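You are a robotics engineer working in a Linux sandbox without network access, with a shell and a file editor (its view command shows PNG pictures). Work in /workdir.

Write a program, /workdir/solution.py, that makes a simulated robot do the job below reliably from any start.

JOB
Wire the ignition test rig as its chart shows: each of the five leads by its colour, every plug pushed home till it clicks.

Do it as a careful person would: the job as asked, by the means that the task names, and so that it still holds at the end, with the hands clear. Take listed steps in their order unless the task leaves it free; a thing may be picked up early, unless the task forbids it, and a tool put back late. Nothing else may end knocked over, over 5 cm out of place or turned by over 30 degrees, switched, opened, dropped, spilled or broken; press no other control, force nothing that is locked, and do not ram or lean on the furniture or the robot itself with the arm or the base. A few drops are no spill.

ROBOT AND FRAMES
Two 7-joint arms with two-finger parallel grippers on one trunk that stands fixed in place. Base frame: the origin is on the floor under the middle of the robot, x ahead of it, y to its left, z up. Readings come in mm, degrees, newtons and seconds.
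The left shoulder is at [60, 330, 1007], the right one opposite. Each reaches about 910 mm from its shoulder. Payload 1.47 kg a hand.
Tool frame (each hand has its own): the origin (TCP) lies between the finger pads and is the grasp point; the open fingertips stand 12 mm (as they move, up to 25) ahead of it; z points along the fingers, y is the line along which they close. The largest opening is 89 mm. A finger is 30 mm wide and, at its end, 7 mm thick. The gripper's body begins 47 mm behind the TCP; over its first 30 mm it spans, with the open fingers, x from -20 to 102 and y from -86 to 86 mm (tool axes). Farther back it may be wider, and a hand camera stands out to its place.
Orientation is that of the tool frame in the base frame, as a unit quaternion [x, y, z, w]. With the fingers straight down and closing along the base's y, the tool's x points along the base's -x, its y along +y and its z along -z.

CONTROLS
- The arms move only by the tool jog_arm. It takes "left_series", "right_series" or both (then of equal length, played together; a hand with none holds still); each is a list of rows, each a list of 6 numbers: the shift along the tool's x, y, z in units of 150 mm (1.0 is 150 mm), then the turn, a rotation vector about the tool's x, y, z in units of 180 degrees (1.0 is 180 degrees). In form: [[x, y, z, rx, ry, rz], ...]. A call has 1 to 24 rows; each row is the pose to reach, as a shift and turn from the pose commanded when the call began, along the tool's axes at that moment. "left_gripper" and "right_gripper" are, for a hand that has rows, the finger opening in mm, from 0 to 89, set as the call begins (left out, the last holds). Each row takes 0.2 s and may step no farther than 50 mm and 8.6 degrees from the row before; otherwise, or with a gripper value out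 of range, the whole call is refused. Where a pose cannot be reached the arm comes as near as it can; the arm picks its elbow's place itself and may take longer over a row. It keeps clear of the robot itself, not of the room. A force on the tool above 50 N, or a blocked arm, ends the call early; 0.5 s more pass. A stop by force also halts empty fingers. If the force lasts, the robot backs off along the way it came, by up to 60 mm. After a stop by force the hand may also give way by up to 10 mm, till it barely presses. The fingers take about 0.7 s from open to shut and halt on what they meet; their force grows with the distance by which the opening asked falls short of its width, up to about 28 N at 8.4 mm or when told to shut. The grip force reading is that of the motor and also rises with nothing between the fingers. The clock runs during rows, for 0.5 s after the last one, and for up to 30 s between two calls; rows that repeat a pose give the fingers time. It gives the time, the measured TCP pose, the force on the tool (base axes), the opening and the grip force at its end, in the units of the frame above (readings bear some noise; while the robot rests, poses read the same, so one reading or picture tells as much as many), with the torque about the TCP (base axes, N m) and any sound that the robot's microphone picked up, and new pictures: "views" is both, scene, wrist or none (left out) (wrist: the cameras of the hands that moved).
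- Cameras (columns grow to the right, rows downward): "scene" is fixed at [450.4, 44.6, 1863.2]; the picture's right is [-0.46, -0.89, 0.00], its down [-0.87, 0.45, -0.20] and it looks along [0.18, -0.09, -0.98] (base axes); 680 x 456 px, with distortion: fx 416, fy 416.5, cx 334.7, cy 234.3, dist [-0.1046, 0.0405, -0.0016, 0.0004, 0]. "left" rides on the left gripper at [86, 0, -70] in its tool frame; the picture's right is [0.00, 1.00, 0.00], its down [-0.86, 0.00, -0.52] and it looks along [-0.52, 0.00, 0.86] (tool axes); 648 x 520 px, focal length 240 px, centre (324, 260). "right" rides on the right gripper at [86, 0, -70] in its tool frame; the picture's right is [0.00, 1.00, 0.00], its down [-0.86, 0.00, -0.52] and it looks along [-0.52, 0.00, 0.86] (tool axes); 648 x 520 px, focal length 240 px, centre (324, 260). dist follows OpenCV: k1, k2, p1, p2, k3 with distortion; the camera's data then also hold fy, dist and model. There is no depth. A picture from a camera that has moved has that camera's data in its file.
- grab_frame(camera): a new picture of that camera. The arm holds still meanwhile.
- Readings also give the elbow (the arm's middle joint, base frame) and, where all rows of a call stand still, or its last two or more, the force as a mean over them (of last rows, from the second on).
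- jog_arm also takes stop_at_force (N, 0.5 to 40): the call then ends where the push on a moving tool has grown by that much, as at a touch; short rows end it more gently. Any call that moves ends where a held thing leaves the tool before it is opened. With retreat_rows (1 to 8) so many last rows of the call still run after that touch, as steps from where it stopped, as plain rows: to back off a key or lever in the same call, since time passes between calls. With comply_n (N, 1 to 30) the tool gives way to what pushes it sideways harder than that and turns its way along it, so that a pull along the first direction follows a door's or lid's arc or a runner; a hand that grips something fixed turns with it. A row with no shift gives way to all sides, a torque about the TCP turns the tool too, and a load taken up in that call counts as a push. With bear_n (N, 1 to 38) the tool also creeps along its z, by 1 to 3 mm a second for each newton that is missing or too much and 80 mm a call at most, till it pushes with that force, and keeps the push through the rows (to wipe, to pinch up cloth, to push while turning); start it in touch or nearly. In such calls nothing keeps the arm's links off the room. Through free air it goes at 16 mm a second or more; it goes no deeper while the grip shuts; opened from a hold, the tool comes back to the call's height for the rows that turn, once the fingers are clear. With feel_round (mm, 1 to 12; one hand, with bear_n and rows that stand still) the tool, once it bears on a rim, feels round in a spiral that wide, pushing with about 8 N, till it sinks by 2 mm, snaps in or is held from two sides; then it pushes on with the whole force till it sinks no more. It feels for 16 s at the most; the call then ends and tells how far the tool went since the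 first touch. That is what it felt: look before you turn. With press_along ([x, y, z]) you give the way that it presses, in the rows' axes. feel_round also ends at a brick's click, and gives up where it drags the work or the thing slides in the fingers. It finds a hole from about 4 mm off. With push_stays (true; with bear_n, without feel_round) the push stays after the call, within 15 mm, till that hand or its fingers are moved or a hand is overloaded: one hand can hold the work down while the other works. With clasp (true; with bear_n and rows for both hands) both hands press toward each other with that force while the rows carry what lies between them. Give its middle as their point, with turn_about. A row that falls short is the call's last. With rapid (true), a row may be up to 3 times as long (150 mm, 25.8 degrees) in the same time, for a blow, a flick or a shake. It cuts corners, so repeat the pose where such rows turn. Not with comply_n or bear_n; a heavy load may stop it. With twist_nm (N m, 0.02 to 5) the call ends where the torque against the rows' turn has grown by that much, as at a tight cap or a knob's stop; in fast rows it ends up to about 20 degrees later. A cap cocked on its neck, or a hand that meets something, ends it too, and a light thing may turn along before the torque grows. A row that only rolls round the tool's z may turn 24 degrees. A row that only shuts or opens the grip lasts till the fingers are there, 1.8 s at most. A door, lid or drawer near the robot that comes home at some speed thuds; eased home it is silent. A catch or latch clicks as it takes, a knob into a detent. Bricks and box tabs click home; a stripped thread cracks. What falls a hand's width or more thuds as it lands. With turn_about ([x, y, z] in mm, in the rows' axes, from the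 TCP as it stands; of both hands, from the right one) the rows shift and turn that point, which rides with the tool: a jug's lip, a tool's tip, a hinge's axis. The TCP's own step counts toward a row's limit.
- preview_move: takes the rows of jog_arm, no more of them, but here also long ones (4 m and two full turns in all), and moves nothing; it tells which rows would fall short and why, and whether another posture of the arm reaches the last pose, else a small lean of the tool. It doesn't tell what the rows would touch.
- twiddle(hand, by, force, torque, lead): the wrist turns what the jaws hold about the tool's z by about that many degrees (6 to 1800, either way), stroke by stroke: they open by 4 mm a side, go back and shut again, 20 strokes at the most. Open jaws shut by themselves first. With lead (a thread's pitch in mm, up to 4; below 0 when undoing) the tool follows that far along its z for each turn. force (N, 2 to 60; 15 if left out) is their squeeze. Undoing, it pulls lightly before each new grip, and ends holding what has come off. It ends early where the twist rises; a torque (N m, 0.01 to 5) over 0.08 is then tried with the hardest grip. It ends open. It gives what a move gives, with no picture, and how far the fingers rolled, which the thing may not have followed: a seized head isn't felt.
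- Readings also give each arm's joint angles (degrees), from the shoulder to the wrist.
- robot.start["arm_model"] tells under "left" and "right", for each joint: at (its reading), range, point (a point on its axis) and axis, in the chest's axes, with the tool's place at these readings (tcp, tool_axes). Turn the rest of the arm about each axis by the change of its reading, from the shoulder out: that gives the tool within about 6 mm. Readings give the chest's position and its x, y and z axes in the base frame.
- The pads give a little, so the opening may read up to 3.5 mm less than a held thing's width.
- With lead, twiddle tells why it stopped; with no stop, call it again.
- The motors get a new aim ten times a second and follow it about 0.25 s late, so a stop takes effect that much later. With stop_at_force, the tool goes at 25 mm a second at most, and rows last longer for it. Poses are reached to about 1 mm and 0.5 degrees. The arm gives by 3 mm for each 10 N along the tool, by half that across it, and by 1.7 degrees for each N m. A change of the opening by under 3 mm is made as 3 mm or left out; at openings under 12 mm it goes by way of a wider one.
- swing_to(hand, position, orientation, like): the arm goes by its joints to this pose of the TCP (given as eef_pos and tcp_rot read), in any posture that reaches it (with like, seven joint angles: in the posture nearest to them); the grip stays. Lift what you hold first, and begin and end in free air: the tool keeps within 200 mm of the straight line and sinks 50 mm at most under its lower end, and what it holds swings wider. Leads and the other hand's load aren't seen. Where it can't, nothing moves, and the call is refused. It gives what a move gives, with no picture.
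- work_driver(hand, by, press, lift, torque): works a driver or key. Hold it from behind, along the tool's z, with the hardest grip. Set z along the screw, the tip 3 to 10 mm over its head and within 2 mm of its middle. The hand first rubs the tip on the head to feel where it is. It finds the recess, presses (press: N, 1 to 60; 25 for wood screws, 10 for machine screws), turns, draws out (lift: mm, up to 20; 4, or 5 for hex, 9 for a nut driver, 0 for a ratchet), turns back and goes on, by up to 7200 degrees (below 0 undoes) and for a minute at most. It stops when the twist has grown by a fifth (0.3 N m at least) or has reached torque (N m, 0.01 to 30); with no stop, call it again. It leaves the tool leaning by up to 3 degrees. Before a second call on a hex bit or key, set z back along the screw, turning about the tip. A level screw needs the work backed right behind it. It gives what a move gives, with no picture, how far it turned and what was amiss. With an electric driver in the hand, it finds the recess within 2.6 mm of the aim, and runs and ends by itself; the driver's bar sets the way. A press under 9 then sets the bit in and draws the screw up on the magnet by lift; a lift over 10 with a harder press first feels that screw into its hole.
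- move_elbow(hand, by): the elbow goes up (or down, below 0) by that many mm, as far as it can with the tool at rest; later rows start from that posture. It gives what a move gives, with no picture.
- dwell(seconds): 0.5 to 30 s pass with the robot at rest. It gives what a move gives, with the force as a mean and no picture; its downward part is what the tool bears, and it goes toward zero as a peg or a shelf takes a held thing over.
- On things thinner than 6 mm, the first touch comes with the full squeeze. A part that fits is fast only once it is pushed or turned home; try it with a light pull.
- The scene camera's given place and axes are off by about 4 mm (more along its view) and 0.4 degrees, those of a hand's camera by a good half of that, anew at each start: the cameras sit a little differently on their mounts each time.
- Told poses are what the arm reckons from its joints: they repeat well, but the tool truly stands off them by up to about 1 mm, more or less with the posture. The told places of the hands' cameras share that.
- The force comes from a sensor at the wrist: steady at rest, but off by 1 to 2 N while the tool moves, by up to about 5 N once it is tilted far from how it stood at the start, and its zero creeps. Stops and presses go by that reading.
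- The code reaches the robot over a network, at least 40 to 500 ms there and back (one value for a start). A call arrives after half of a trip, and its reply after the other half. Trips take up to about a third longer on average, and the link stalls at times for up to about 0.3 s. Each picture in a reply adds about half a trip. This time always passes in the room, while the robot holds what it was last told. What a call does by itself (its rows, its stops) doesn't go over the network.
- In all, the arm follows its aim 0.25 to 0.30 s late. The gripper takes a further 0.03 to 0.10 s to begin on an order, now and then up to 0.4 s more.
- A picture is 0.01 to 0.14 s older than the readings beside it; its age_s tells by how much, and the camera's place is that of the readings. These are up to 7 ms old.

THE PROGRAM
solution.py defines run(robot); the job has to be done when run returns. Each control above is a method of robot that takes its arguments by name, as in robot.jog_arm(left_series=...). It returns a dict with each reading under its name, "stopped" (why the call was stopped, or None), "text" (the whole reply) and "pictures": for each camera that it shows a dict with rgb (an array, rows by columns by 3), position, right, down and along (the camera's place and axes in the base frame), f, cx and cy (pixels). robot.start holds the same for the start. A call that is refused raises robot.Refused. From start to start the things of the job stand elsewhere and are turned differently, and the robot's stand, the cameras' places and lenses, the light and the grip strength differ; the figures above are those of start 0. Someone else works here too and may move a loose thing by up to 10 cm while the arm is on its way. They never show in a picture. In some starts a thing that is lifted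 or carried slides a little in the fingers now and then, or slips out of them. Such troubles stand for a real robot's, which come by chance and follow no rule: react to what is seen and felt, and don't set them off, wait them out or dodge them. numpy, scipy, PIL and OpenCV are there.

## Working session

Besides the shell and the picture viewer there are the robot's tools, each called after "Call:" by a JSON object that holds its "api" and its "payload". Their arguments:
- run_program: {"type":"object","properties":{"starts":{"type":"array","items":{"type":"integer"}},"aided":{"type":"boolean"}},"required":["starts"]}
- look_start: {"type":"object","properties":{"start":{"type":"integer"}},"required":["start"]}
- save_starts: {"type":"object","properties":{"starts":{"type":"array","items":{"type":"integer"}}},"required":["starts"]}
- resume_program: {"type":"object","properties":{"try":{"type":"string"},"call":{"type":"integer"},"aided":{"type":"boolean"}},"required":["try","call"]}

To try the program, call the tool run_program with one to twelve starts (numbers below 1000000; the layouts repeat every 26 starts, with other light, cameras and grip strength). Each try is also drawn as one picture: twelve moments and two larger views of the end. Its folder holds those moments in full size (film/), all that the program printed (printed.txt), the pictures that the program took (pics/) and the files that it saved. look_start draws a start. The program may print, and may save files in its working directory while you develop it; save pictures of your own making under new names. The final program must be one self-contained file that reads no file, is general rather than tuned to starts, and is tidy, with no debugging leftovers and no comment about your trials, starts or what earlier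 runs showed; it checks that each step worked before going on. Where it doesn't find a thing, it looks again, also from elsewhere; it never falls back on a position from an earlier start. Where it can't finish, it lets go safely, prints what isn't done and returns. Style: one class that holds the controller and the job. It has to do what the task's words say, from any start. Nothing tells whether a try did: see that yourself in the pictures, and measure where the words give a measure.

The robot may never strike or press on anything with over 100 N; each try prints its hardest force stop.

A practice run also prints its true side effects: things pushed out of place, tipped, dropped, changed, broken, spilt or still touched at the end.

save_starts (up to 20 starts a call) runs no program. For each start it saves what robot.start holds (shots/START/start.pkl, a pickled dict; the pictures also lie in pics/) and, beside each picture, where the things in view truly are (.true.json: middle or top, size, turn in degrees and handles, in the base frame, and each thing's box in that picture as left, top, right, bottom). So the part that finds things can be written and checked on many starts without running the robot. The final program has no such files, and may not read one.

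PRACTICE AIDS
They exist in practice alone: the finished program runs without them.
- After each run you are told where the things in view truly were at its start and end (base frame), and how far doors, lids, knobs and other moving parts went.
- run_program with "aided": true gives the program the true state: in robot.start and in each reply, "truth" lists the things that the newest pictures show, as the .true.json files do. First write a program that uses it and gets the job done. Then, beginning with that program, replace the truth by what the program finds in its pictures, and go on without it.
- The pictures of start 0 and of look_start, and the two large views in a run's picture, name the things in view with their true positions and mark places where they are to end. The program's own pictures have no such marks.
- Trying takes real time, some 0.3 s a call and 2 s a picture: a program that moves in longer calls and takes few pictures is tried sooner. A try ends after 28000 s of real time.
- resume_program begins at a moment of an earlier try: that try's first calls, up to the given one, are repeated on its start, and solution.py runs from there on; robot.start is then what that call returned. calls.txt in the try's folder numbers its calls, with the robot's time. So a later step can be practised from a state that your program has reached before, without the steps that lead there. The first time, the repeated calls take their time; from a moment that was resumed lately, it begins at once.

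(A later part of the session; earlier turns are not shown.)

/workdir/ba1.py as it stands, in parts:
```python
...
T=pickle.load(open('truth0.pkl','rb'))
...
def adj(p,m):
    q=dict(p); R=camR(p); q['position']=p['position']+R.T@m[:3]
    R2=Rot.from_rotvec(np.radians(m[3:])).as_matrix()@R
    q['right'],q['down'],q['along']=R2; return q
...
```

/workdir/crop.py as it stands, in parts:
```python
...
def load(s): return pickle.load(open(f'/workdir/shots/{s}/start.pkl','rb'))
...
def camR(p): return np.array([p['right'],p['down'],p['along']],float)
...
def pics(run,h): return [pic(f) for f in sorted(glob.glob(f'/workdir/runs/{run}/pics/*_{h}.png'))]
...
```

View /workdir/v/a.png

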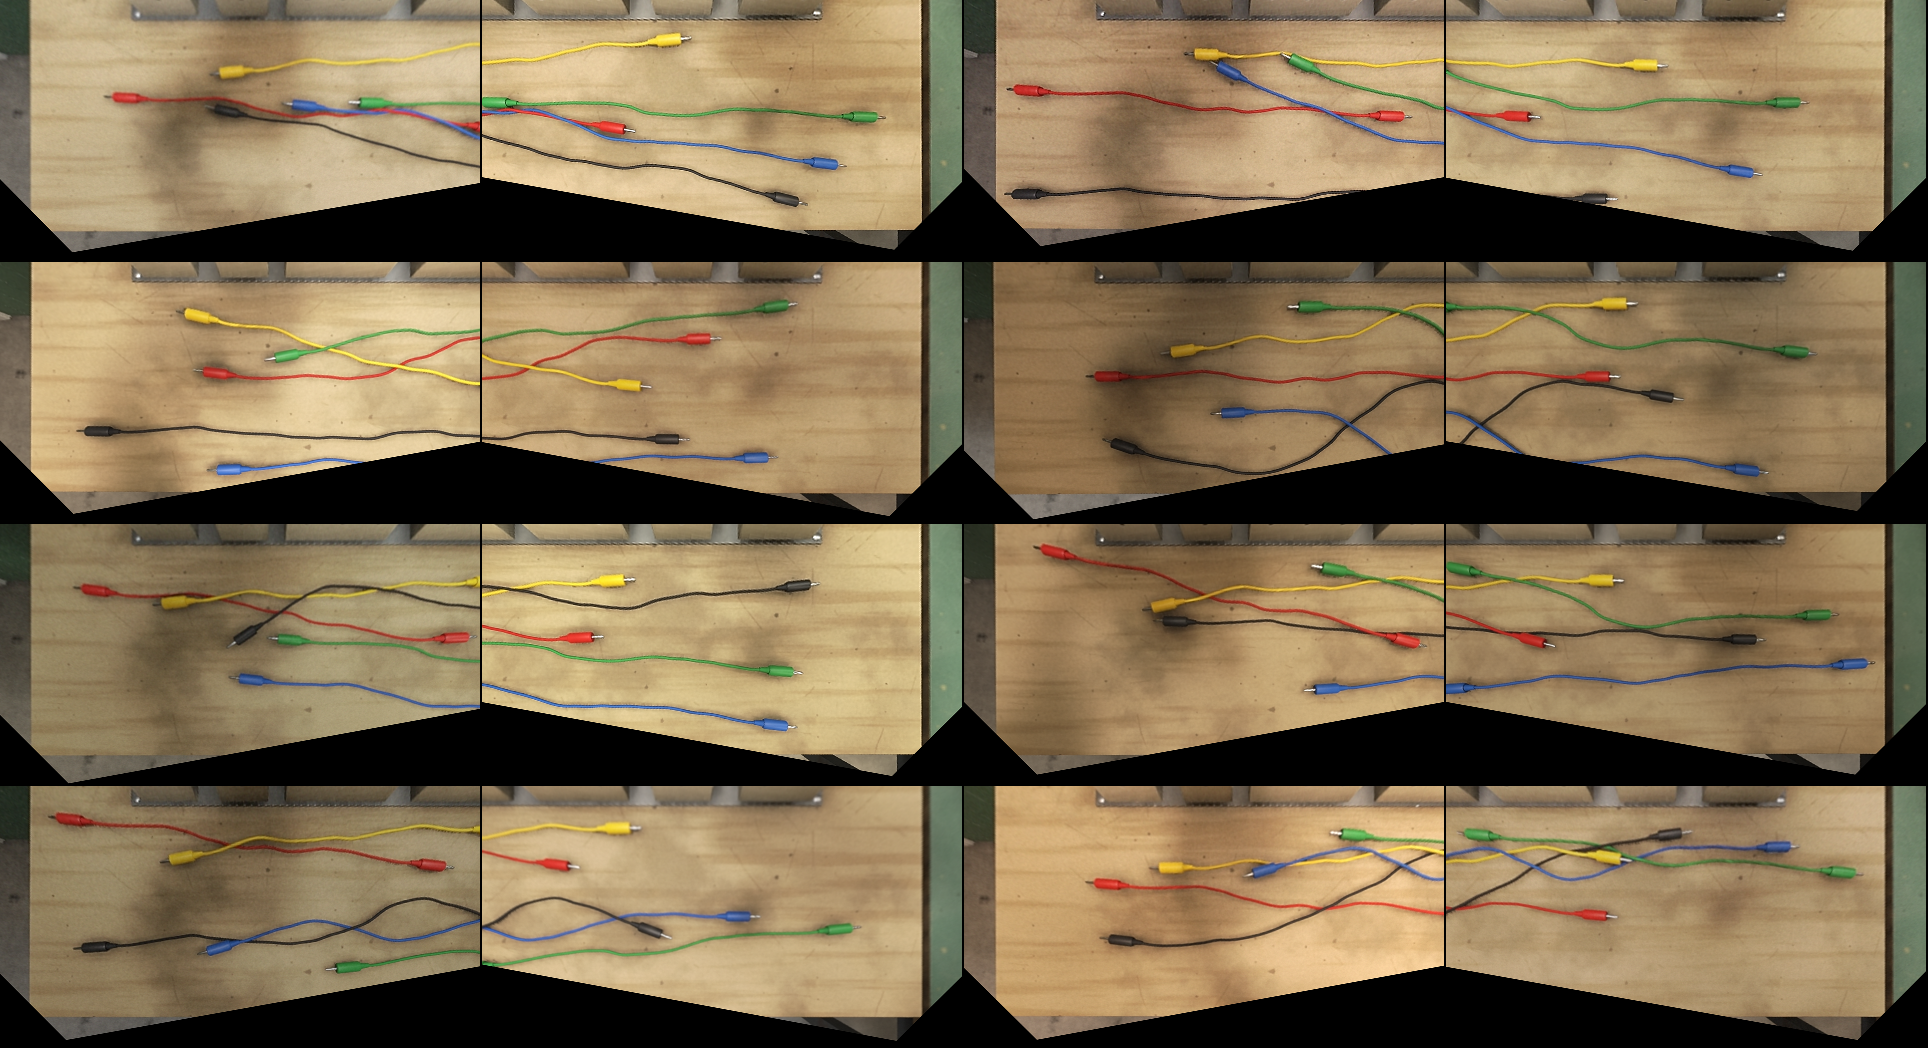

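View /workdir/v/b.png

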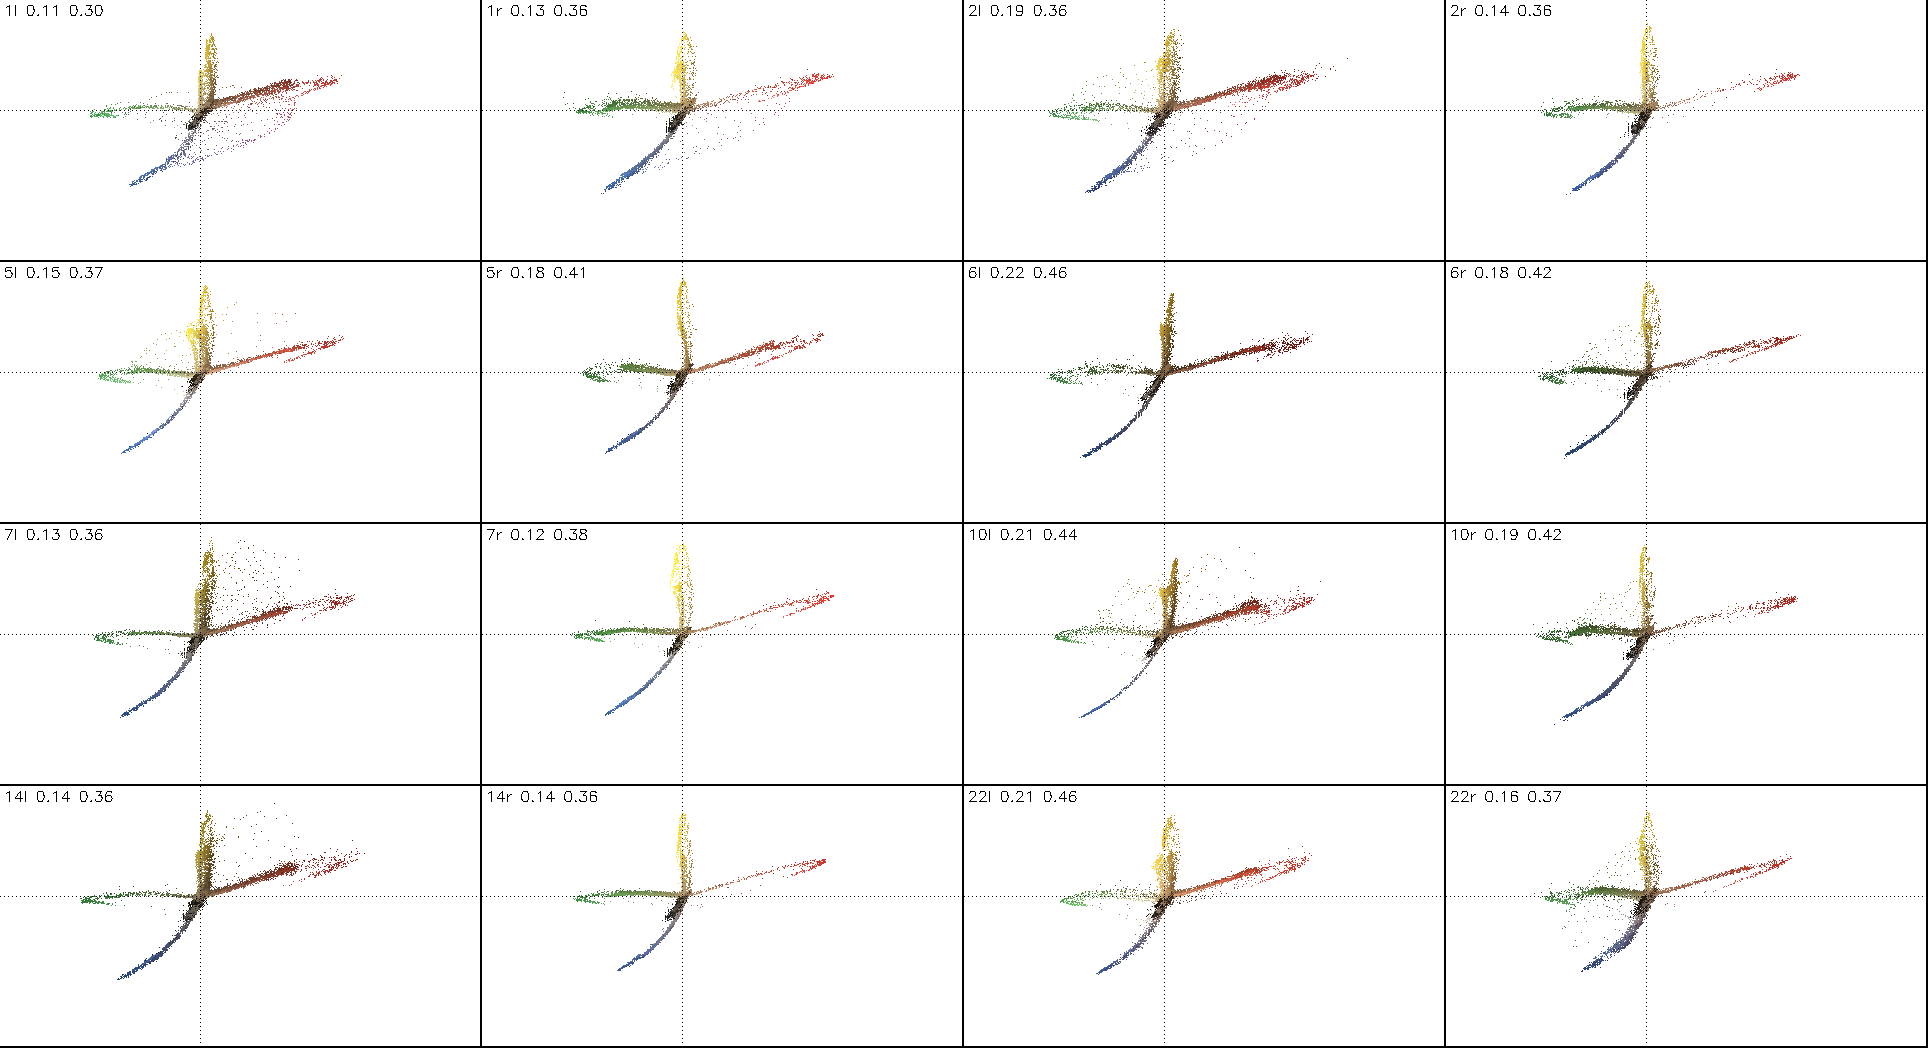

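```bash
mkdir -p /workdir/src; cd /workdir; cat > src/a_head.py <<'E'
"""Wire the ignition test rig as its chart shows.

Lengths are in mm, angles in degrees, forces in newtons. Once the rig is found, all places are
in its frame: x is 0 at the socket face and grows into the rig, y is 0 at the middle of the
socket row and grows to the left, z is 0 on the bench. A pose is (x, y, z, yaw, pitch, roll).
"""
from itertools import combinations, product
from types import SimpleNamespace

import cv2
import numpy as np
from scipy import ndimage, optimize, sparse
from scipy.sparse.csgraph import dijkstra
from scipy.spatial.transform import Rotation

# The robot.
SIDES = {"left": 1, "right": -1}
SHOULDER = np.array([60.0, 330.0, 1007.0])
ARM_SPAN, WRIST_BACK, WRIST_OFFSET = 648.8, 247.0, 76.0
ELBOW_OUT = [-50.0, 35.0, 70.0, 115.0, -40.0, 60.0, -130.0]
FINGER_TIP = 25.2
FINGER_HALF_WIDTH = 15.0
# A finger and its links, from the tip upward: (how far out from the pad, tool z).
FINGER_OUTLINE = [(7.5, 25.2), (10.5, 13), (14.5, 13), (15.5, -10), (17.5, -20), (39.5, -35),
                  (48.5, -45), (53.5, -47)]

# The rig: its sockets from left to right, and boxes (lowest and highest corner) round its parts.
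SOCKET_Y = np.array([307.0, 215.0, 142.0, 102.0, 62.0, -16.0, -80.0, -171.0, -263.0, -307.0])
SOCKET_Z = 36.9
RIG_BOXES = np.array([[[-9, -347, 0], [150, 359, 4]],
                      [[0, -331, 0], [55, 344, 68]],
                      [[50, -347, 0], [320, 359, 135]]], float)

# A plug, along its axis from the middle of the barrel toward the pin.
PLUG_RADIUS = 6.5
BARREL_END, PIN_TIP, SLEEVE_END = 15.0, 29.0, -25.0

# The leads' hues against the bench, as log(red / green) and log(yellow / blue).
HUES = {"red": (1.05, 0.42), "yellow": (0.02, 0.62), "green": (-0.72, 0.02), "blue": (-0.5, -1.0)}
COLOURS = [*HUES, "black"]

# The part of the bench that is mapped (x and y range) and the size of the map's cells.
MAP_X, MAP_Y, CELL = (-380.0, 120.0), (-600.0, 600.0), 1.25
E
cat > src/b_geom.py <<'E'


def turned(yaw, pitch=0.0, roll=0.0):
    """Tool axes: fingers down and camera toward the robot at zero; roll is about the yaw line."""
    turn = Rotation.from_euler("ZXY", [yaw, roll, -pitch], degrees=True)
    return turn.as_matrix() @ np.diag([-1.0, 1.0, -1.0])


def heading(yaw, pitch=0.0):
    yaw, pitch = np.radians(yaw), np.radians(pitch)
    return np.array([np.cos(yaw) * np.cos(pitch), np.sin(yaw) * np.cos(pitch), np.sin(pitch)])


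def corners(box):
    return np.array(list(product(*np.transpose(box))), float)


def ramp(value, low, high):
    return np.clip((value - low) / (high - low), 0.0, 1.0)


def project(view, points):
    local = (points - view.position) @ view.axes.T
    return local[..., :2] / np.maximum(local[..., 2:], 1e-3) * view.f + view.centre


def rays(view, pixels):
    flat = (pixels - view.centre) / view.f
    return np.concatenate([flat, np.ones_like(flat[..., :1])], axis=-1) @ view.axes


def on_level(view, pixels, height):
    """The points at that height which these pixels show."""
    ray = rays(view, np.asarray(pixels, float))
    return view.position + ray * (height - view.position[2]) / ray[..., 2:]


def sample(view, image, points):
    """The image's values at a grid of points."""
    pixels = project(view, points).astype(np.float32)
    return cv2.remap(image, pixels[..., 0], pixels[..., 1], cv2.INTER_LINEAR)


def grid(first, second):
    return np.meshgrid(first, second, indexing="ij")


def log_colour(rgb):
    """Brightness of the red channel and the two hue values, all as logarithms."""
    red, green, blue = np.log(rgb.astype(np.float32) + 6).transpose(2, 0, 1)
    return red, np.dstack([red - green, (red + green) / 2 - blue])


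def hue_maps(hue):
    """How much each pixel has of each lead's hue, from 0 to 1."""
    maps = {}
    for colour, (a, b) in HUES.items():
        along = (hue[..., 0] * a + hue[..., 1] * b) / (a * a + b * b)
        across = np.abs(hue[..., 0] * b - hue[..., 1] * a) / (a * a + b * b)
        maps[colour] = ramp(along - 1.2 * across, 0.2, 0.6)
    return maps


def find_dots(rgb):
    """Pixel places of the small dark spots that stand alone on a lighter ground."""
    grey = rgb.astype(np.float32).mean(axis=2)
    strength = np.zeros_like(grey)
    for sigma in (1.0, 1.5, 2.2, 3.2):
        smooth = cv2.GaussianBlur(np.log(grey + 8), (0, 0), sigma)
        xx, yy = cv2.Sobel(smooth, -1, 2, 0, ksize=1), cv2.Sobel(smooth, -1, 0, 2, ksize=1)
        xy = cv2.Sobel(smooth, -1, 1, 1, ksize=3) / 4
        strength = np.maximum(strength, ((xx + yy) / 2 - np.hypot((xx - yy) / 2, xy)) * sigma ** 2)
    peaks = (strength == ndimage.maximum_filter(strength, 7)) & (strength > 0.03)
    dots = []
    for row, column in np.argwhere(peaks[7:-7, 7:-7]):
        patch = grey[row:row + 15, column:column + 15]
        ground = np.median(patch)
        depth = np.maximum(0.7 * ground + 0.3 * patch[6:9, 6:9].min() - patch, 0)
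        labels = ndimage.label(depth > 0)[0]
        spot = labels == labels[7, 7]
        if labels[7, 7] and ground > 45 and spot.sum() == spot[1:-1, 1:-1].sum():
            down, across = ndimage.center_of_mass(depth * spot)
            dots.append((column + across, row + down))
    return np.array(dots).reshape(-1, 2)


def match_socket_row(view, dots):
    """The level row of sockets that explains most dots: (count, x, y, z, yaw)."""
    if len(dots) < 2:
        return (0,)
    empty = np.ones(view.rgb.shape[:2], np.uint8)
    empty[dots[:, 1].round().astype(int), dots[:, 0].round().astype(int)] = 0
    near = ramp(cv2.distanceTransform(empty, cv2.DIST_L2, 5), 3.5, 1.0).astype(np.float32)
    ray = rays(view, dots)
    ray = ray[ray[:, 2] < -0.1]
    ray = ray[np.argsort(ray[:, 1] / ray[:, 2])] if len(ray) else ray
    ray = ray / -ray[:, 2:]
    first, second = np.triu_indices(len(ray), 1)
    span = ray[first] - ray[second]
    keep = np.abs(span[:, 0]) < span[:, 1]
    first, span = first[keep], span[keep]
    length = np.linalg.norm(span, axis=1, keepdims=True)
    best = (0,)
    for left, right in combinations(SOCKET_Y, 2):
        drop = (left - right) / length
        keep = (drop[:, 0] > 40) & (drop[:, 0] < 500)
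        if left - right < 150 or not keep.any():
            continue
        along = (span / length)[keep]
        middle = view.position + (ray[first] * drop)[keep] - left * along
        counts = sample(view, near, middle[:, None] + SOCKET_Y[:, None] * along[:, None]).sum(axis=1)
        k = counts.argmax()
        best = max(best, (counts[k], *middle[k], np.degrees(np.arctan2(-along[k, 0], along[k, 1]))))
    return best


def top_view(view, x_range, y_range, cell, height):
    """The picture as seen straight down from the same place, to scale at that height."""
    x, y = grid(np.arange(*x_range, cell), np.arange(*y_range, cell))
    points = np.dstack([x, y, np.full_like(x, height)])
    return SimpleNamespace(
        position=view.position, axes=np.array([[0.0, 1, 0], [1, 0, 0], [0, 0, -1]]),
        f=(view.position[2] - height) / cell, cell=cell, points=points,
        centre=(view.position[:2] - points[0, 0, :2])[::-1] / cell,
        rgb=sample(view, view.rgb, points),
        seen=sample(view, np.ones(view.rgb.shape[:2], np.float32), points) > 0.999)


def hide(top, points):
    """Mark what lies behind the convex body with these corners as not seen."""
    outline = cv2.convexHull(np.clip(project(top, points), -2e4, 2e4).round().astype(np.int32))
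    top.seen &= cv2.fillConvexPoly(np.zeros(top.seen.shape, np.uint8), outline, 1) == 0


def separate_colours(top):
    """Add to a top view how much each pixel shows of each lead's colour."""
    red, hue = log_colour(top.rgb)
    hue -= np.median(hue[top.seen], axis=0) if top.seen.any() else 0
    window = int(22 / top.cell) * 2 + 1
    nearest = ndimage.distance_transform_edt(~top.seen, return_distances=False, return_indices=True)
    ground = cv2.medianBlur(top.rgb[..., 0][tuple(nearest)], window)
    dark = np.log(ground.astype(np.float32) + 6) - red
    strength = np.linalg.norm(hue, axis=2)
    maps = hue_maps(hue)
    maps["black"] = ramp(dark - 1.5 * hue[..., 1], 0.6, 1.1) * ramp(strength, 0.65, 0.5)
    top.maps = {colour: (part * top.seen).astype(np.float32) for colour, part in maps.items()}
    top.plain = top.seen & (cv2.blur(strength, (3, 3)) < 0.14)


def plug_plane(view, middle, axis, along, across):
    """Points in the plane through a plug's axis that faces the camera, and how far a disc of
    unit radius on that axis reaches along it in that plane."""
    sight = (middle - view.position) / np.linalg.norm(middle - view.position)
    sideways = np.cross(axis, sight)
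    sine = max(np.linalg.norm(sideways), 0.3)
    points = middle + along[..., None] * axis + across[..., None] * sideways / sine
    return points, abs(axis @ sight) / sine


def plug_match(top, colour, middle, axis):
    """How well the colour fills a plug's outline and leaves its surround bare (1 at best)."""
    along, across = grid(np.arange(-27, 26.5, 1.0), np.arange(-10.5, 11, 1.0))
    points, slant = plug_plane(top, middle, axis, along, across)
    end = BARREL_END + slant * np.sqrt(np.maximum(PLUG_RADIUS ** 2 - across ** 2, 0))
    barrel = ramp(np.abs(across), PLUG_RADIUS + 0.5, PLUG_RADIUS - 0.5) * ramp(end - np.abs(along), -0.5, 0.5)
    sleeve = ramp(np.abs(across), 3.7, 2.7) * (along < 0)
    inside = np.maximum(barrel, sleeve)
    return float((sample(top, top.maps[colour], points) * (2 * inside - 1)).sum() / inside.sum())


def climb(score, start, steps, rounds):
    """Raise a score by trying each value up and down, with ever shorter steps."""
    best, steps = np.array(start, float), np.diag(np.array(steps, float))
    top = score(best)
    for _ in range(rounds):
        for _ in range(6):
            before = top
            for step in (*steps, *-steps):
                value = score(best + step)
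                if value > top:
                    best, top = best + step, value
            if top == before:
                break
        steps = steps / 2
    return best, top


def fit_lying_plug(top, colour, x, y):
    """The plug of that colour which lies on the bench about there."""
    def score(place):
        return plug_match(top, colour, np.array([*place[:2], PLUG_RADIUS]), heading(place[2]))

    yaw = max(range(0, 180, 20), key=lambda angle: score((x, y, angle)))
    fits = [climb(score, (x, y, angle), (2.4, 2.4, 8), 2) for angle in (yaw, yaw - 180)]
    place, quality = climb(score, max(fits, key=lambda fit: fit[1])[0], (0.6, 0.6, 2), 2)
    return SimpleNamespace(colour=colour, middle=np.array([*place[:2], PLUG_RADIUS]), yaw=place[2],
                           quality=quality, doubt=abs(fits[0][1] - fits[1][1]) < 0.03, top=top)


def find_lying_plugs(top, colour):
    """All likely plugs of one colour in a top view."""
    bulk = cv2.GaussianBlur(top.maps[colour], (0, 0), 5 / top.cell)
    peaks = np.argwhere((bulk == ndimage.maximum_filter(bulk, int(20 / top.cell))) & (bulk > 0.45))
    peaks = sorted(map(tuple, peaks), key=lambda peak: -bulk[peak])[:4]
    plugs = [fit_lying_plug(top, colour, *on_level(top, peak[::-1], PLUG_RADIUS)[:2]) for peak in peaks]
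    return [plug for plug in plugs if plug.quality > 0.4]
E
cat > tv1.py <<'E'
from crop import *
import time
exec(open('src/a_head.py').read()+open('src/b_geom.py').read(),globals())
import crop
from ba1 import adj
C=pickle.load(open('cal.pkl','rb')); T=pickle.load(open('truth0.pkl','rb'))
def mk(p,m=np.zeros(6),o=np.zeros(3)):
    p=adj(p,m); return SimpleNamespace(rgb=p['rgb'],position=np.array(p['position'])-o,axes=camR(p),f=p['f'],centre=np.array([323.5,259.5]))
RGB={'red':(255,0,0),'yellow':(255,255,0),'green':(0,255,0),'blue':(60,60,255),'black':(255,255,255)}
ims=[]
for s,x in C.items():
    for h,m in (('left',x[4:10]),('right',x[10:])):
        P=pics(f'008_start{s}',h); t=time.process_time()
        v=mk(P[1]); d=find_dots(v.rgb); r=match_socket_row(v,d)
        print(s,h,len(d),np.array(r),round(time.process_time()-t,2),end=' | ')
        o=np.array([x[0],x[1],740]); t=time.process_time()
        top=top_view(mk(P[6],m,o),(-265,20),(-100,470) if h=='left' else(-460,100),CELL,3.0)
        for b in RIG_BOXES: hide(top,corners(b))
        separate_colours(top)
        im=sum(top.maps[c][...,None]*np.array(RGB[c]) for c in COLOURS).clip(0,255).astype(np.uint8)
        for c in COLOURS:
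            for p in find_lying_plugs(top,c):
                q=p.middle+o+2*heading(p.yaw); tr=min(T[s][2][c],key=lambda t:np.hypot(t[0]-q[0],t[1]-q[1]))
                print(f'{c[:3]} {q[0]-tr[0]:.0f},{q[1]-tr[1]:.0f},{(p.yaw-tr[2]+180)%360-180:.0f} q{p.quality:.2f}{"?" if p.doubt else ""}',end='; ')
        print(round(time.process_time()-t,2))
        ims.append(im[::-1,::-1])
crop.grid(ims,'a',4)
E
python tv1.py
```

```text
1 left 45 [  9.91 726.61  65.25 774.77   0.03] 0.27 | red -0,4,0 q0.75; red -1,-1,-1 q0.84; yel -1,-0,0 q0.75; yel -7,76,-3 q0.44; gre -1,-4,1 q0.80; blu -1,-2,0 q0.83; bla -1,-0,0 q0.65; 0.48
1 right 129 [  8.93 723.96  61.52 773.69   0.05] 0.27 | red -1,1,-1 q0.84; yel 0,-1,1 q0.73; gre -0,-0,1 q0.84; gre -0,-1,0 q0.82; blu 0,-1,0 q0.86; bla -0,-2,0 q0.82; 0.22
2 left 218 [  7.89 622.38 -35.45 780.94  -0.29] 0.45 | red 2,-1,1 q0.86; red 0,1,0 q0.83; yel 2,0,-1 q0.77; yel 4,-77,-168 q0.45; yel 4,92,1 q0.42; yel -5,-144,-8 q0.44; gre -0,-1,1 q0.82; blu 2,0,-1 q0.86; bla 3,-0,-1 q0.84; 0.35
2 right 147 [  8.93 623.02 -36.57 779.48   0.17] 0.24 | red 0,1,0 q0.83; yel 0,-1,1 q0.80; yel 4,62,173 q0.40?; yel -4,-142,-8 q0.47; gre -0,0,0 q0.80; gre -9,-21,1 q0.49; blu -1,-0,-1 q0.85; bla -0,-0,-2 q0.77; 0.34
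5 left 105 [    7.14  4628.71 -3890.26   519.77    35.13] 0.19 | red 1,-1,-1 q0.85; yel 1,-0,-2 q0.79; yel 2,25,-1 q0.59; gre 1,-1,-1 q0.83; blu 0,1,0 q0.86; bla 1,-1,1 q0.82; 0.25
5 right 133 [  9.45 627.07 -89.09 773.72   0.47] 0.33 | red -1,-1,0 q0.79; yel -0,0,0 q0.84; gre -0,-1,0 q0.82; blu -1,-1,-1 q0.86; bla 0,0,2 q0.78; 0.28
6 left 95 [  9.95 677.65  14.6  774.96   0.14] 0.23 | red -2,1,0 q0.87; red 0,33,-1 q0.45; yel -1,2,1 q0.79; yel -2,55,-1 q0.51; yel -2,55,-2 q0.51; gre -0,-2,0 q0.84; blu -1,1,1 q0.86; bla -2,0,-1 q0.83; 0.35
6 right 76 [  8.77 672.73  17.09 780.59  -0.79] 0.28 | red 0,2,0 q0.85; yel 0,1,3 q0.78; yel -5,86,-172 q0.47; yel -19,123,27 q0.42; gre -0,-10,-2 q0.66; gre 1,0,0 q0.85; blu 0,-0,-1 q0.86; bla -0,0,0 q0.78; 0.37
7 left 55 [  8.93 678.79 -35.58 775.08   0.09] 0.23 | red -2,-0,1 q0.85; red -2,0,-2 q0.81; yel -1,1,-2 q0.72; yel -2,6,1 q0.81; yel 6,-57,-177 q0.43?; gre -2,-1,2 q0.84; blu -1,0,1 q0.86; bla -2,0,0 q0.77; 0.38
7 right 141 [  9.56 674.36 -37.68 774.48   0.47] 0.28 | red -2,1,-2 q0.84; yel -1,1,0 q0.82; yel -7,109,-177 q0.44; yel -15,151,4 q0.44; gre -1,-1,0 q0.85; blu -1,-0,0 q0.86; bla -1,1,1 q0.77; 0.42
10 left 88 [  9.85 674.33  65.03 772.97  -0.05] 0.29 | red -1,0,-1 q0.85; red 0,2,1 q0.83; yel -1,1,0 q0.80; yel -1,37,-1 q0.53; yel 21,-98,175 q0.40?; yel -2,138,12 q0.47; gre -2,-1,1 q0.83; blu 0,-2,-2 q0.82; bla -2,0,-2 q0.65; 0.61
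10 right 66 [  8.91 671.14  63.93 778.4   -0.11] 0.26 | red 1,1,0 q0.85; yel 0,1,1 q0.78; yel -2,132,11 q0.46; yel -3,132,10 q0.46; gre -1,-1,0 q0.85; gre 0,0,0 q0.82; blu 0,-1,-2 q0.86; blu 1,-0,2 q0.86; bla -0,0,2 q0.79; 0.55
14 left 149 [  9.92 625.46 111.4  772.63  -0.04] 0.25 | red -0,1,0 q0.86; red -0,-1,0 q0.81; yel -1,0,1 q0.79; yel -1,12,2 q0.73; yel 22,-84,-173 q0.42?; yel 12,-53,7 q0.41?; gre -1,-3,-1 q0.84; blu -1,0,1 q0.86; bla -1,1,-1 q0.81; 0.35
14 right 39 [  6.94 624.16 116.64 776.4   -0.08] 0.11 | red 1,3,-1 q0.79; yel 1,1,2 q0.82; yel 3,64,171 q0.41?; gre -0,-1,1 q0.82; blu -0,-1,0 q0.82; bla -0,0,0 q0.65; 0.31
22 left 56 [  9.95 725.12  14.17 777.2    0.09] 0.13 | red 0,0,0 q0.85; red 2,28,1 q0.46; yel -0,1,1 q0.82; yel 5,46,-3 q0.44; gre -0,-2,-1 q0.79; blu 1,-1,0 q0.81; bla 0,-0,0 q0.76; 0.25
22 right 50 [  9.91 726.5   12.91 774.36   0.15] 0.14 | red -0,2,0 q0.83; yel 0,2,-1 q0.74; gre -0,1,1 q0.81; gre 0,1,-2 q0.80; blu 0,0,2 q0.79; bla -1,0,-1 q0.58; 0.2
```

View /workdir/v/a.png

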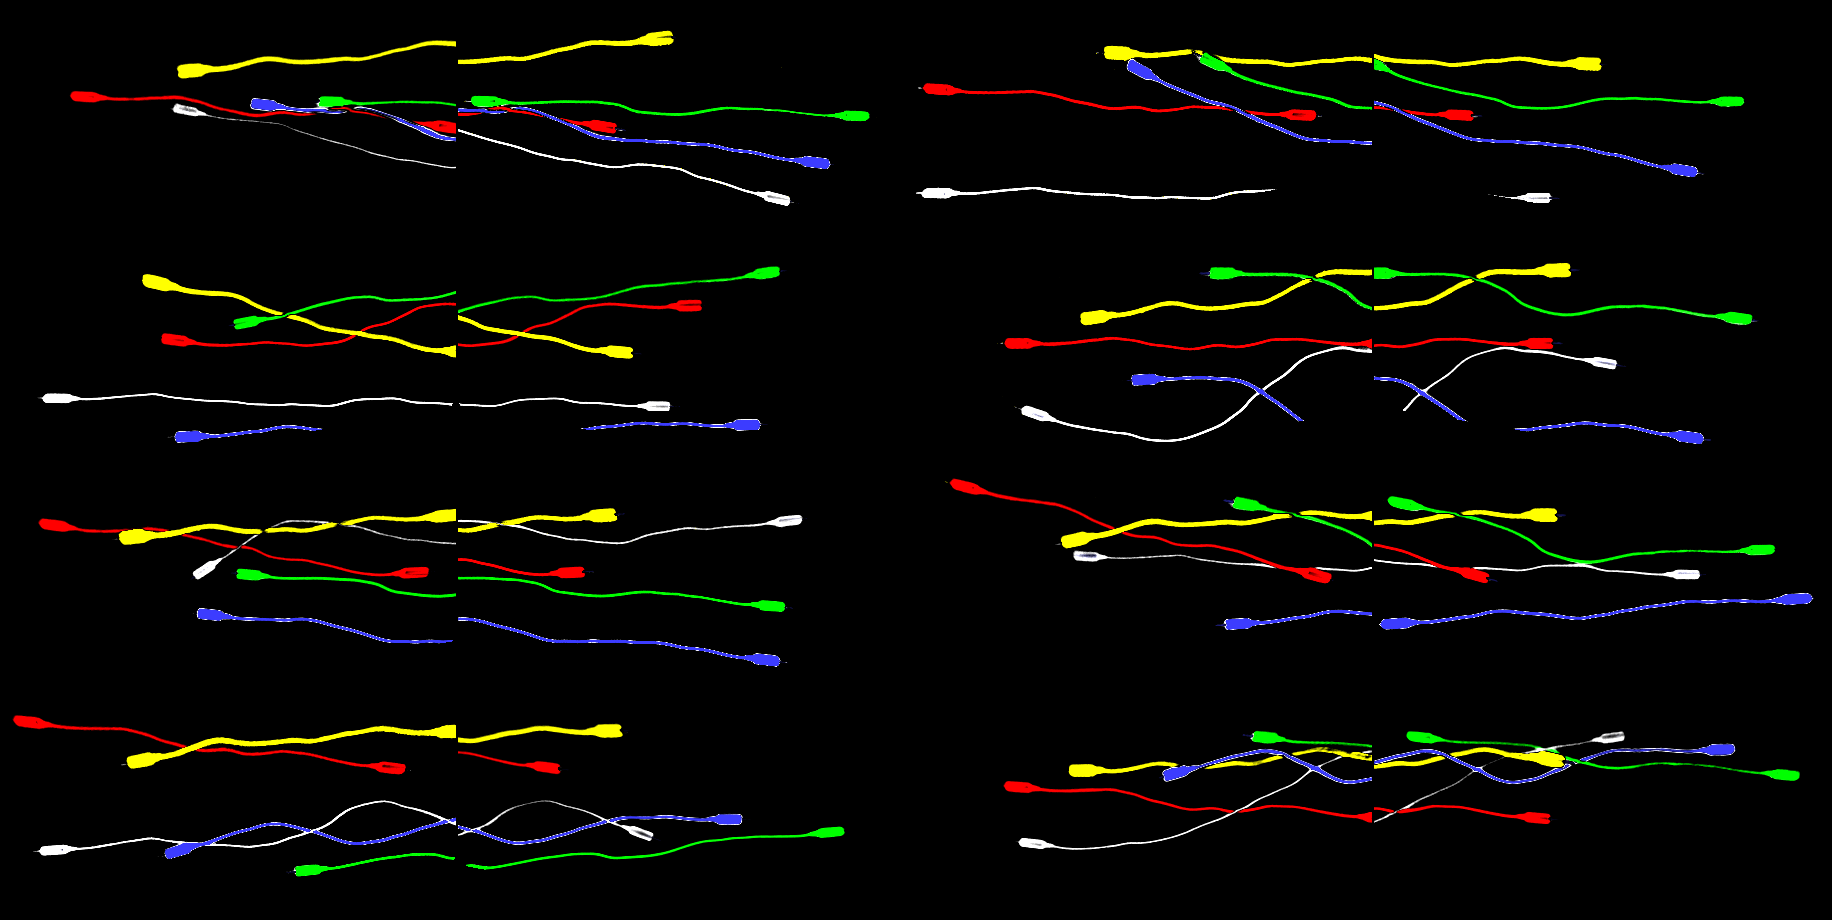

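```bash
cd /workdir; python - <<'E'
s=open('src/b_geom.py').read()
a=s.index('def log_colour'); b=s.index('def find_dots')
s=s[:a]+s[b:]
s=s.replace("keep = (drop[:, 0] > 40) & (drop[:, 0] < 500)","keep = (drop[:, 0] > 40) & (np.linalg.norm(ray[first] * drop, axis=1) < 1000)")
a=s.index('def separate_colours'); b=s.index('def plug_plane')
s=s[:a]+'''def separate_colours(top):
    """Add to a top view how much each pixel shows of each lead's colour, from 0 to 1."""
    red, green, blue = np.log(top.rgb.astype(np.float32) + 6).transpose(2, 0, 1)
    redness, yellowness = red - green, (red + green) / 2 - blue
    if top.seen.any():
        redness -= np.median(redness[top.seen])
        yellowness -= np.median(yellowness[top.seen])
    nearest = ndimage.distance_transform_edt(~top.seen, return_distances=False, return_indices=True)
    ground = cv2.medianBlur(top.rgb[..., 0][tuple(nearest)], int(22 / top.cell) * 2 + 1)
    dark = np.log(ground.astype(np.float32) + 6) - red
    strength = np.hypot(redness, yellowness)
    maps = {"black": ramp(dark - 2 * yellowness, 0.65, 1.15) * ramp(strength, 0.65, 0.5)}
    for colour, (a, b) in HUES.items():
        share = (redness * a + yellowness * b - 1.2 * np.abs(redness * b - yellowness * a)) / (a * a + b * b)
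        maps[colour] = ramp(share - 0.6 * dark * (colour == "yellow"), 0.22, 0.62)
    top.maps = {colour: (part * top.seen).astype(np.float32) for colour, part in maps.items()}
    top.plain = top.seen & (cv2.blur(strength, (3, 3)) < 0.14)


'''+s[b:]
a=s.index('def top_view')
s=s[:a]+'''def read_terminals(rgb):
    """The colours of the chart's ten terminals, which it draws spaced like the sockets."""
    picture = cv2.blur(rgb, (1, 3)).astype(np.float32) + 6
    ink = 1 - picture / cv2.morphologyEx(picture, cv2.MORPH_CLOSE, np.ones((1, 11)))
    stroke = cv2.dilate(ink.max(axis=2), np.ones((1, 3)))
    rows = []
    for scale in np.arange(0.2, 0.7, 0.004):
        offsets = np.round((SOCKET_Y - SOCKET_Y[-1]) * scale).astype(int)
        room = stroke.shape[1] - offsets[0]
        weakest = np.min([stroke[:, offset:offset + room] for offset in offsets], axis=0)
        rows += [(weakest[row, column], row, column + offsets)
                 for row, column in enumerate(weakest.argmax(axis=1)) if weakest[row, column] > 0.2]
    inks = np.array([INKS[colour] for colour in COLOURS])
    inks /= np.linalg.norm(inks, axis=1, keepdims=True)
    readings = Counter()
    for _, row, columns in rows:
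        tones = [ink[row, max(column - 2, 0):column + 3].sum(axis=0) for column in columns]
        colours = tuple(COLOURS[k] for k in np.argmax(tones @ inks.T, axis=1))
        if all(colours.count(colour) == 2 for colour in COLOURS):
            readings[colours] += 1
    return readings


'''+s[a:]
open('src/b_geom.py','w').write(s)
s=open('src/a_head.py').read()
s=s.replace('from itertools','from collections import Counter\nfrom itertools').replace('"yellow": (0.02, 0.62)','"yellow": (0.02, 0.8)')
s=s.replace('COLOURS = [*HUES, "black"]','''COLOURS = [*HUES, "black"]
# How much red, green and blue the chart's inks take from its paper.
INKS = {"red": (0.1, 0.8, 0.8), "yellow": (0.0, 0.1, 0.75), "green": (0.75, 0.3, 0.7),
        "blue": (0.75, 0.55, 0.05), "black": (0.8, 0.8, 0.8)}''')
open('src/a_head.py','w').write(s)
E
sed -i 's/^        o=np.array/        t=time.process_time(); print({"".join(c[0]+c[-1] for c in k):n for k,n in read_terminals(P[2]["rgb"]).items()},round(time.process_time()-t,2),end=" ")\n&/' tv1.py; python tv1.py | sed 's/ [-0-9]*,[-0-9]*,[-0-9]* q/ /g'
```

```text
1 left 45 [  9.91 726.61  65.25 774.77   0.03] 0.3 | {'ywgnywbebkgnrdbebkrd': 30} 0.44 red 0.75; red 0.83; yel 0.83; gre 0.79; blu 0.82; bla 0.67; 0.23
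1 right 129 [  8.93 723.96  61.52 773.69   0.05] 0.26 | {'ywgnywbebkgnrdbebkrd': 21} 0.36 red 0.84; yel 0.82; gre 0.84; gre 0.82; blu 0.86; bla 0.83; 0.18
2 left 218 [  7.89 622.38 -35.45 780.94  -0.29] 0.48 | {'ywgnywbebkgnrdbebkrd': 21} 0.35 red 0.86; red 0.82; yel 0.85; gre 0.81; blu 0.86; bla 0.84; 0.19
2 right 147 [  8.93 623.02 -36.57 779.48   0.17] 0.21 | {'ywgnywbebkgnrdbebkrd': 16} 0.4 red 0.83; yel 0.85; gre 0.79; gre 0.48; blu 0.85; bla 0.79; 0.22
5 left 105 [  6.97 625.67 -85.68 775.99   0.09] 0.18 | {'ywgnywbebkgnrdbebkrd': 33} 0.33 red 0.85; yel 0.86; yel 0.54; gre 0.83; blu 0.86; bla 0.81; 0.2
5 right 133 [  9.45 627.07 -89.09 773.72   0.47] 0.18 | {'ywgnywbebkgnrdbebkrd': 17} 0.35 red 0.78; yel 0.86; gre 0.82; blu 0.86; bla 0.79; 0.17
6 left 95 [  9.95 677.65  14.6  774.96   0.14] 0.2 | {'ywgnywbebkgnrdbebkrd': 16} 0.3 red 0.86; red 0.44; yel 0.85; yel 0.44; gre 0.84; blu 0.86; bla 0.84; 0.25
6 right 76 [  8.77 672.73  17.09 780.59  -0.79] 0.16 | {'ywgnywbebkgnrdbebkrd': 17} 0.27 red 0.85; yel 0.84; gre 0.66; gre 0.85; blu 0.86; bla 0.80; 0.2
7 left 55 [  8.93 678.79 -35.58 775.08   0.09] 0.14 | {'ywgnywbebkgnrdbebkrd': 25} 0.28 red 0.84; red 0.80; yel 0.81; yel 0.79; gre 0.84; blu 0.86; bla 0.77; 0.26
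7 right 141 [  9.56 674.36 -37.68 774.48   0.47] 0.22 | {'ywgnywbebkgnrdbebkrd': 18} 0.32 red 0.84; yel 0.85; gre 0.85; blu 0.86; bla 0.78; 0.17
10 left 88 [  9.85 674.33  65.03 772.97  -0.05] 0.2 | {'ywgnywbebkgnrdbebkrd': 15} 0.4 red 0.85; red 0.83; yel 0.86; yel 0.47; gre 0.82; blu 0.82; bla 0.70; 0.32
10 right 66 [  8.91 671.14  63.93 778.4   -0.11] 0.15 | {'ywgnywbebkgnrdbebkrd': 12} 0.33 red 0.85; yel 0.85; gre 0.84; gre 0.81; blu 0.86; blu 0.85; bla 0.80; 0.21
14 left 149 [  9.92 625.46 111.4  772.63  -0.04] 0.22 | {'ywgnywbebkgnrdbebkrd': 14} 0.32 red 0.85; red 0.80; yel 0.70; yel 0.86; gre 0.84; blu 0.86; bla 0.81; 0.29
14 right 39 [  6.94 624.16 116.64 776.4   -0.08] 0.11 | {'ywgnywbebkgnrdbebkrd': 35} 0.28 red 0.79; yel 0.85; gre 0.82; blu 0.82; bla 0.68; 0.17
22 left 56 [  9.95 725.12  14.17 777.2    0.09] 0.13 | {'ywgnywbebkgnrdbebkrd': 19} 0.28 red 0.84; red 0.46; yel 0.86; gre 0.79; blu 0.81; bla 0.76; 0.21
22 right 50 [  9.91 726.5   12.91 774.36   0.15] 0.14 | {'ywgnywbebkgnrdbebkrd': 30} 0.3 red 0.82; yel 0.83; gre 0.80; gre 0.79; blu 0.78; bla 0.63; 0.19
```

View /workdir/v/a.png

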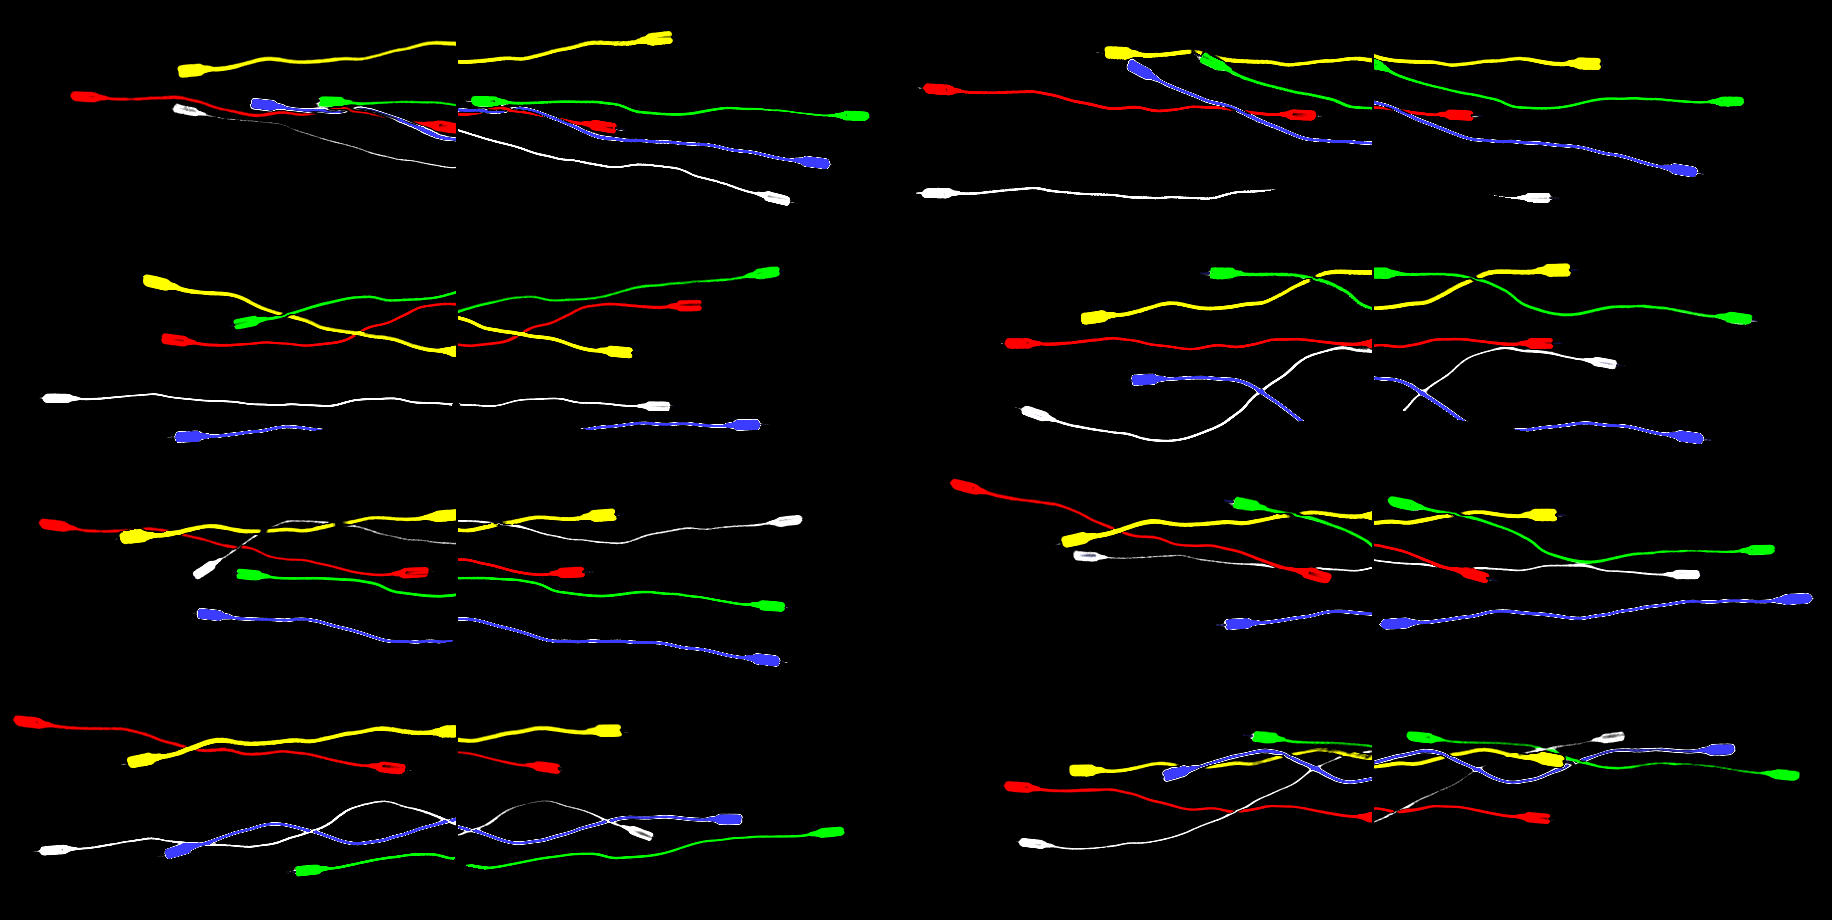

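```bash
cd /workdir; grep -ho "heard[^']*" runs/00[4567]*/printed.txt | sort | uniq -c; grep -h -i -o "'[^']*feel[^']*'" runs/00[4567]*/printed.txt | head -4; grep -h -o "stop=[^N].*" runs/00[4567]*/printed.txt | cut -c1-200| sort | uniq -c | sort -rn | head -5; sed -n 1,28p runs/003_start0/printed.txt | cut -c1-220 | tail -12
```

```text
      6 heard: pop
      7 heard: snap
      3 stop=stopped in row 7 (left hand): the force on the tool changed by as much as was asked; the commanded pose now lies on the row's line, as far along as the tool got
right_grip_force: 0.0
right_joint angles: [63.4, 15.3, -53.3, 107.8, 13.6, 63.5, -175.1]
right_elbow: [145.8, -252.9, 1281.0]
left joints allow a turn about the tool's z of: [10.0, -360.0]
right joints allow a turn about the tool's z of: [360.0, 0.0]
chest position: [0.1, -0.1, 1006.9]
chest axes: [[1.0, 0.0, 0.0], [0.0, 1.0, 0.0], [0.0, 0.0, 1.0]]
['stopped', 'text', 'clock', 'left_eef_pos', 'left_tcp_rot', 'left_wrist_force', 'left_torque', 'left_opening', 'left_grip_force', 'left_joint angles', 'left_elbow', 'right_eef_pos', 'right_tcp_rot', 'right_wrist_force',
t=4.8 left p=[619.3 199.7 830.3] err=[-0.7 -0.3  0.3] rerr=[0.  0.  0.1] F=[-0.3, -0.1, 0.0] T=[0.01, -0.05, 0.01] open=88.8 g=0.0 q=[28.9, 29.9, -18.2, 101.3, 11.6, 50.5, -174.4] stop=None
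t=4.8 right p=[ 620.2 -200.2  831. ] err=[ 0.2 -0.2  1. ] rerr=[ 0.  -0.1  0. ] F=[0.2, 0.0, 0.1] T=[-0.01, 0.03, 0.0] open=88.8 g=0.0 q=[30.6, 30.3, -20.3, 101.2, 13.0, 50.8, -175.4] stop=None
t=6.7 left p=[649.8 199.  790.8] err=[-0.2 -1.   0.8] rerr=[ 0.1 -0.1  0. ] F=[-0.1, 0.2, -0.5] T=[-0.03, -0.03, 0.0] open=88.8 g=0.1 q=[22.2, 33.0, -9.9, 105.8, 5.3, 31.9, -169.9] stop=None
t=6.7 right p=[ 650.  -200.1  791.5] err=[ 0.  -0.1  1.5] rerr=[ 0.   0.  -0.1] F=[0.2, -0.3, 0.1] T=[0.04, 0.03, 0.01] open=88.8 g=0.1 q=[26.7, 33.6, -14.9, 105.6, 10.4, 32.5, -173.3] stop=None
```

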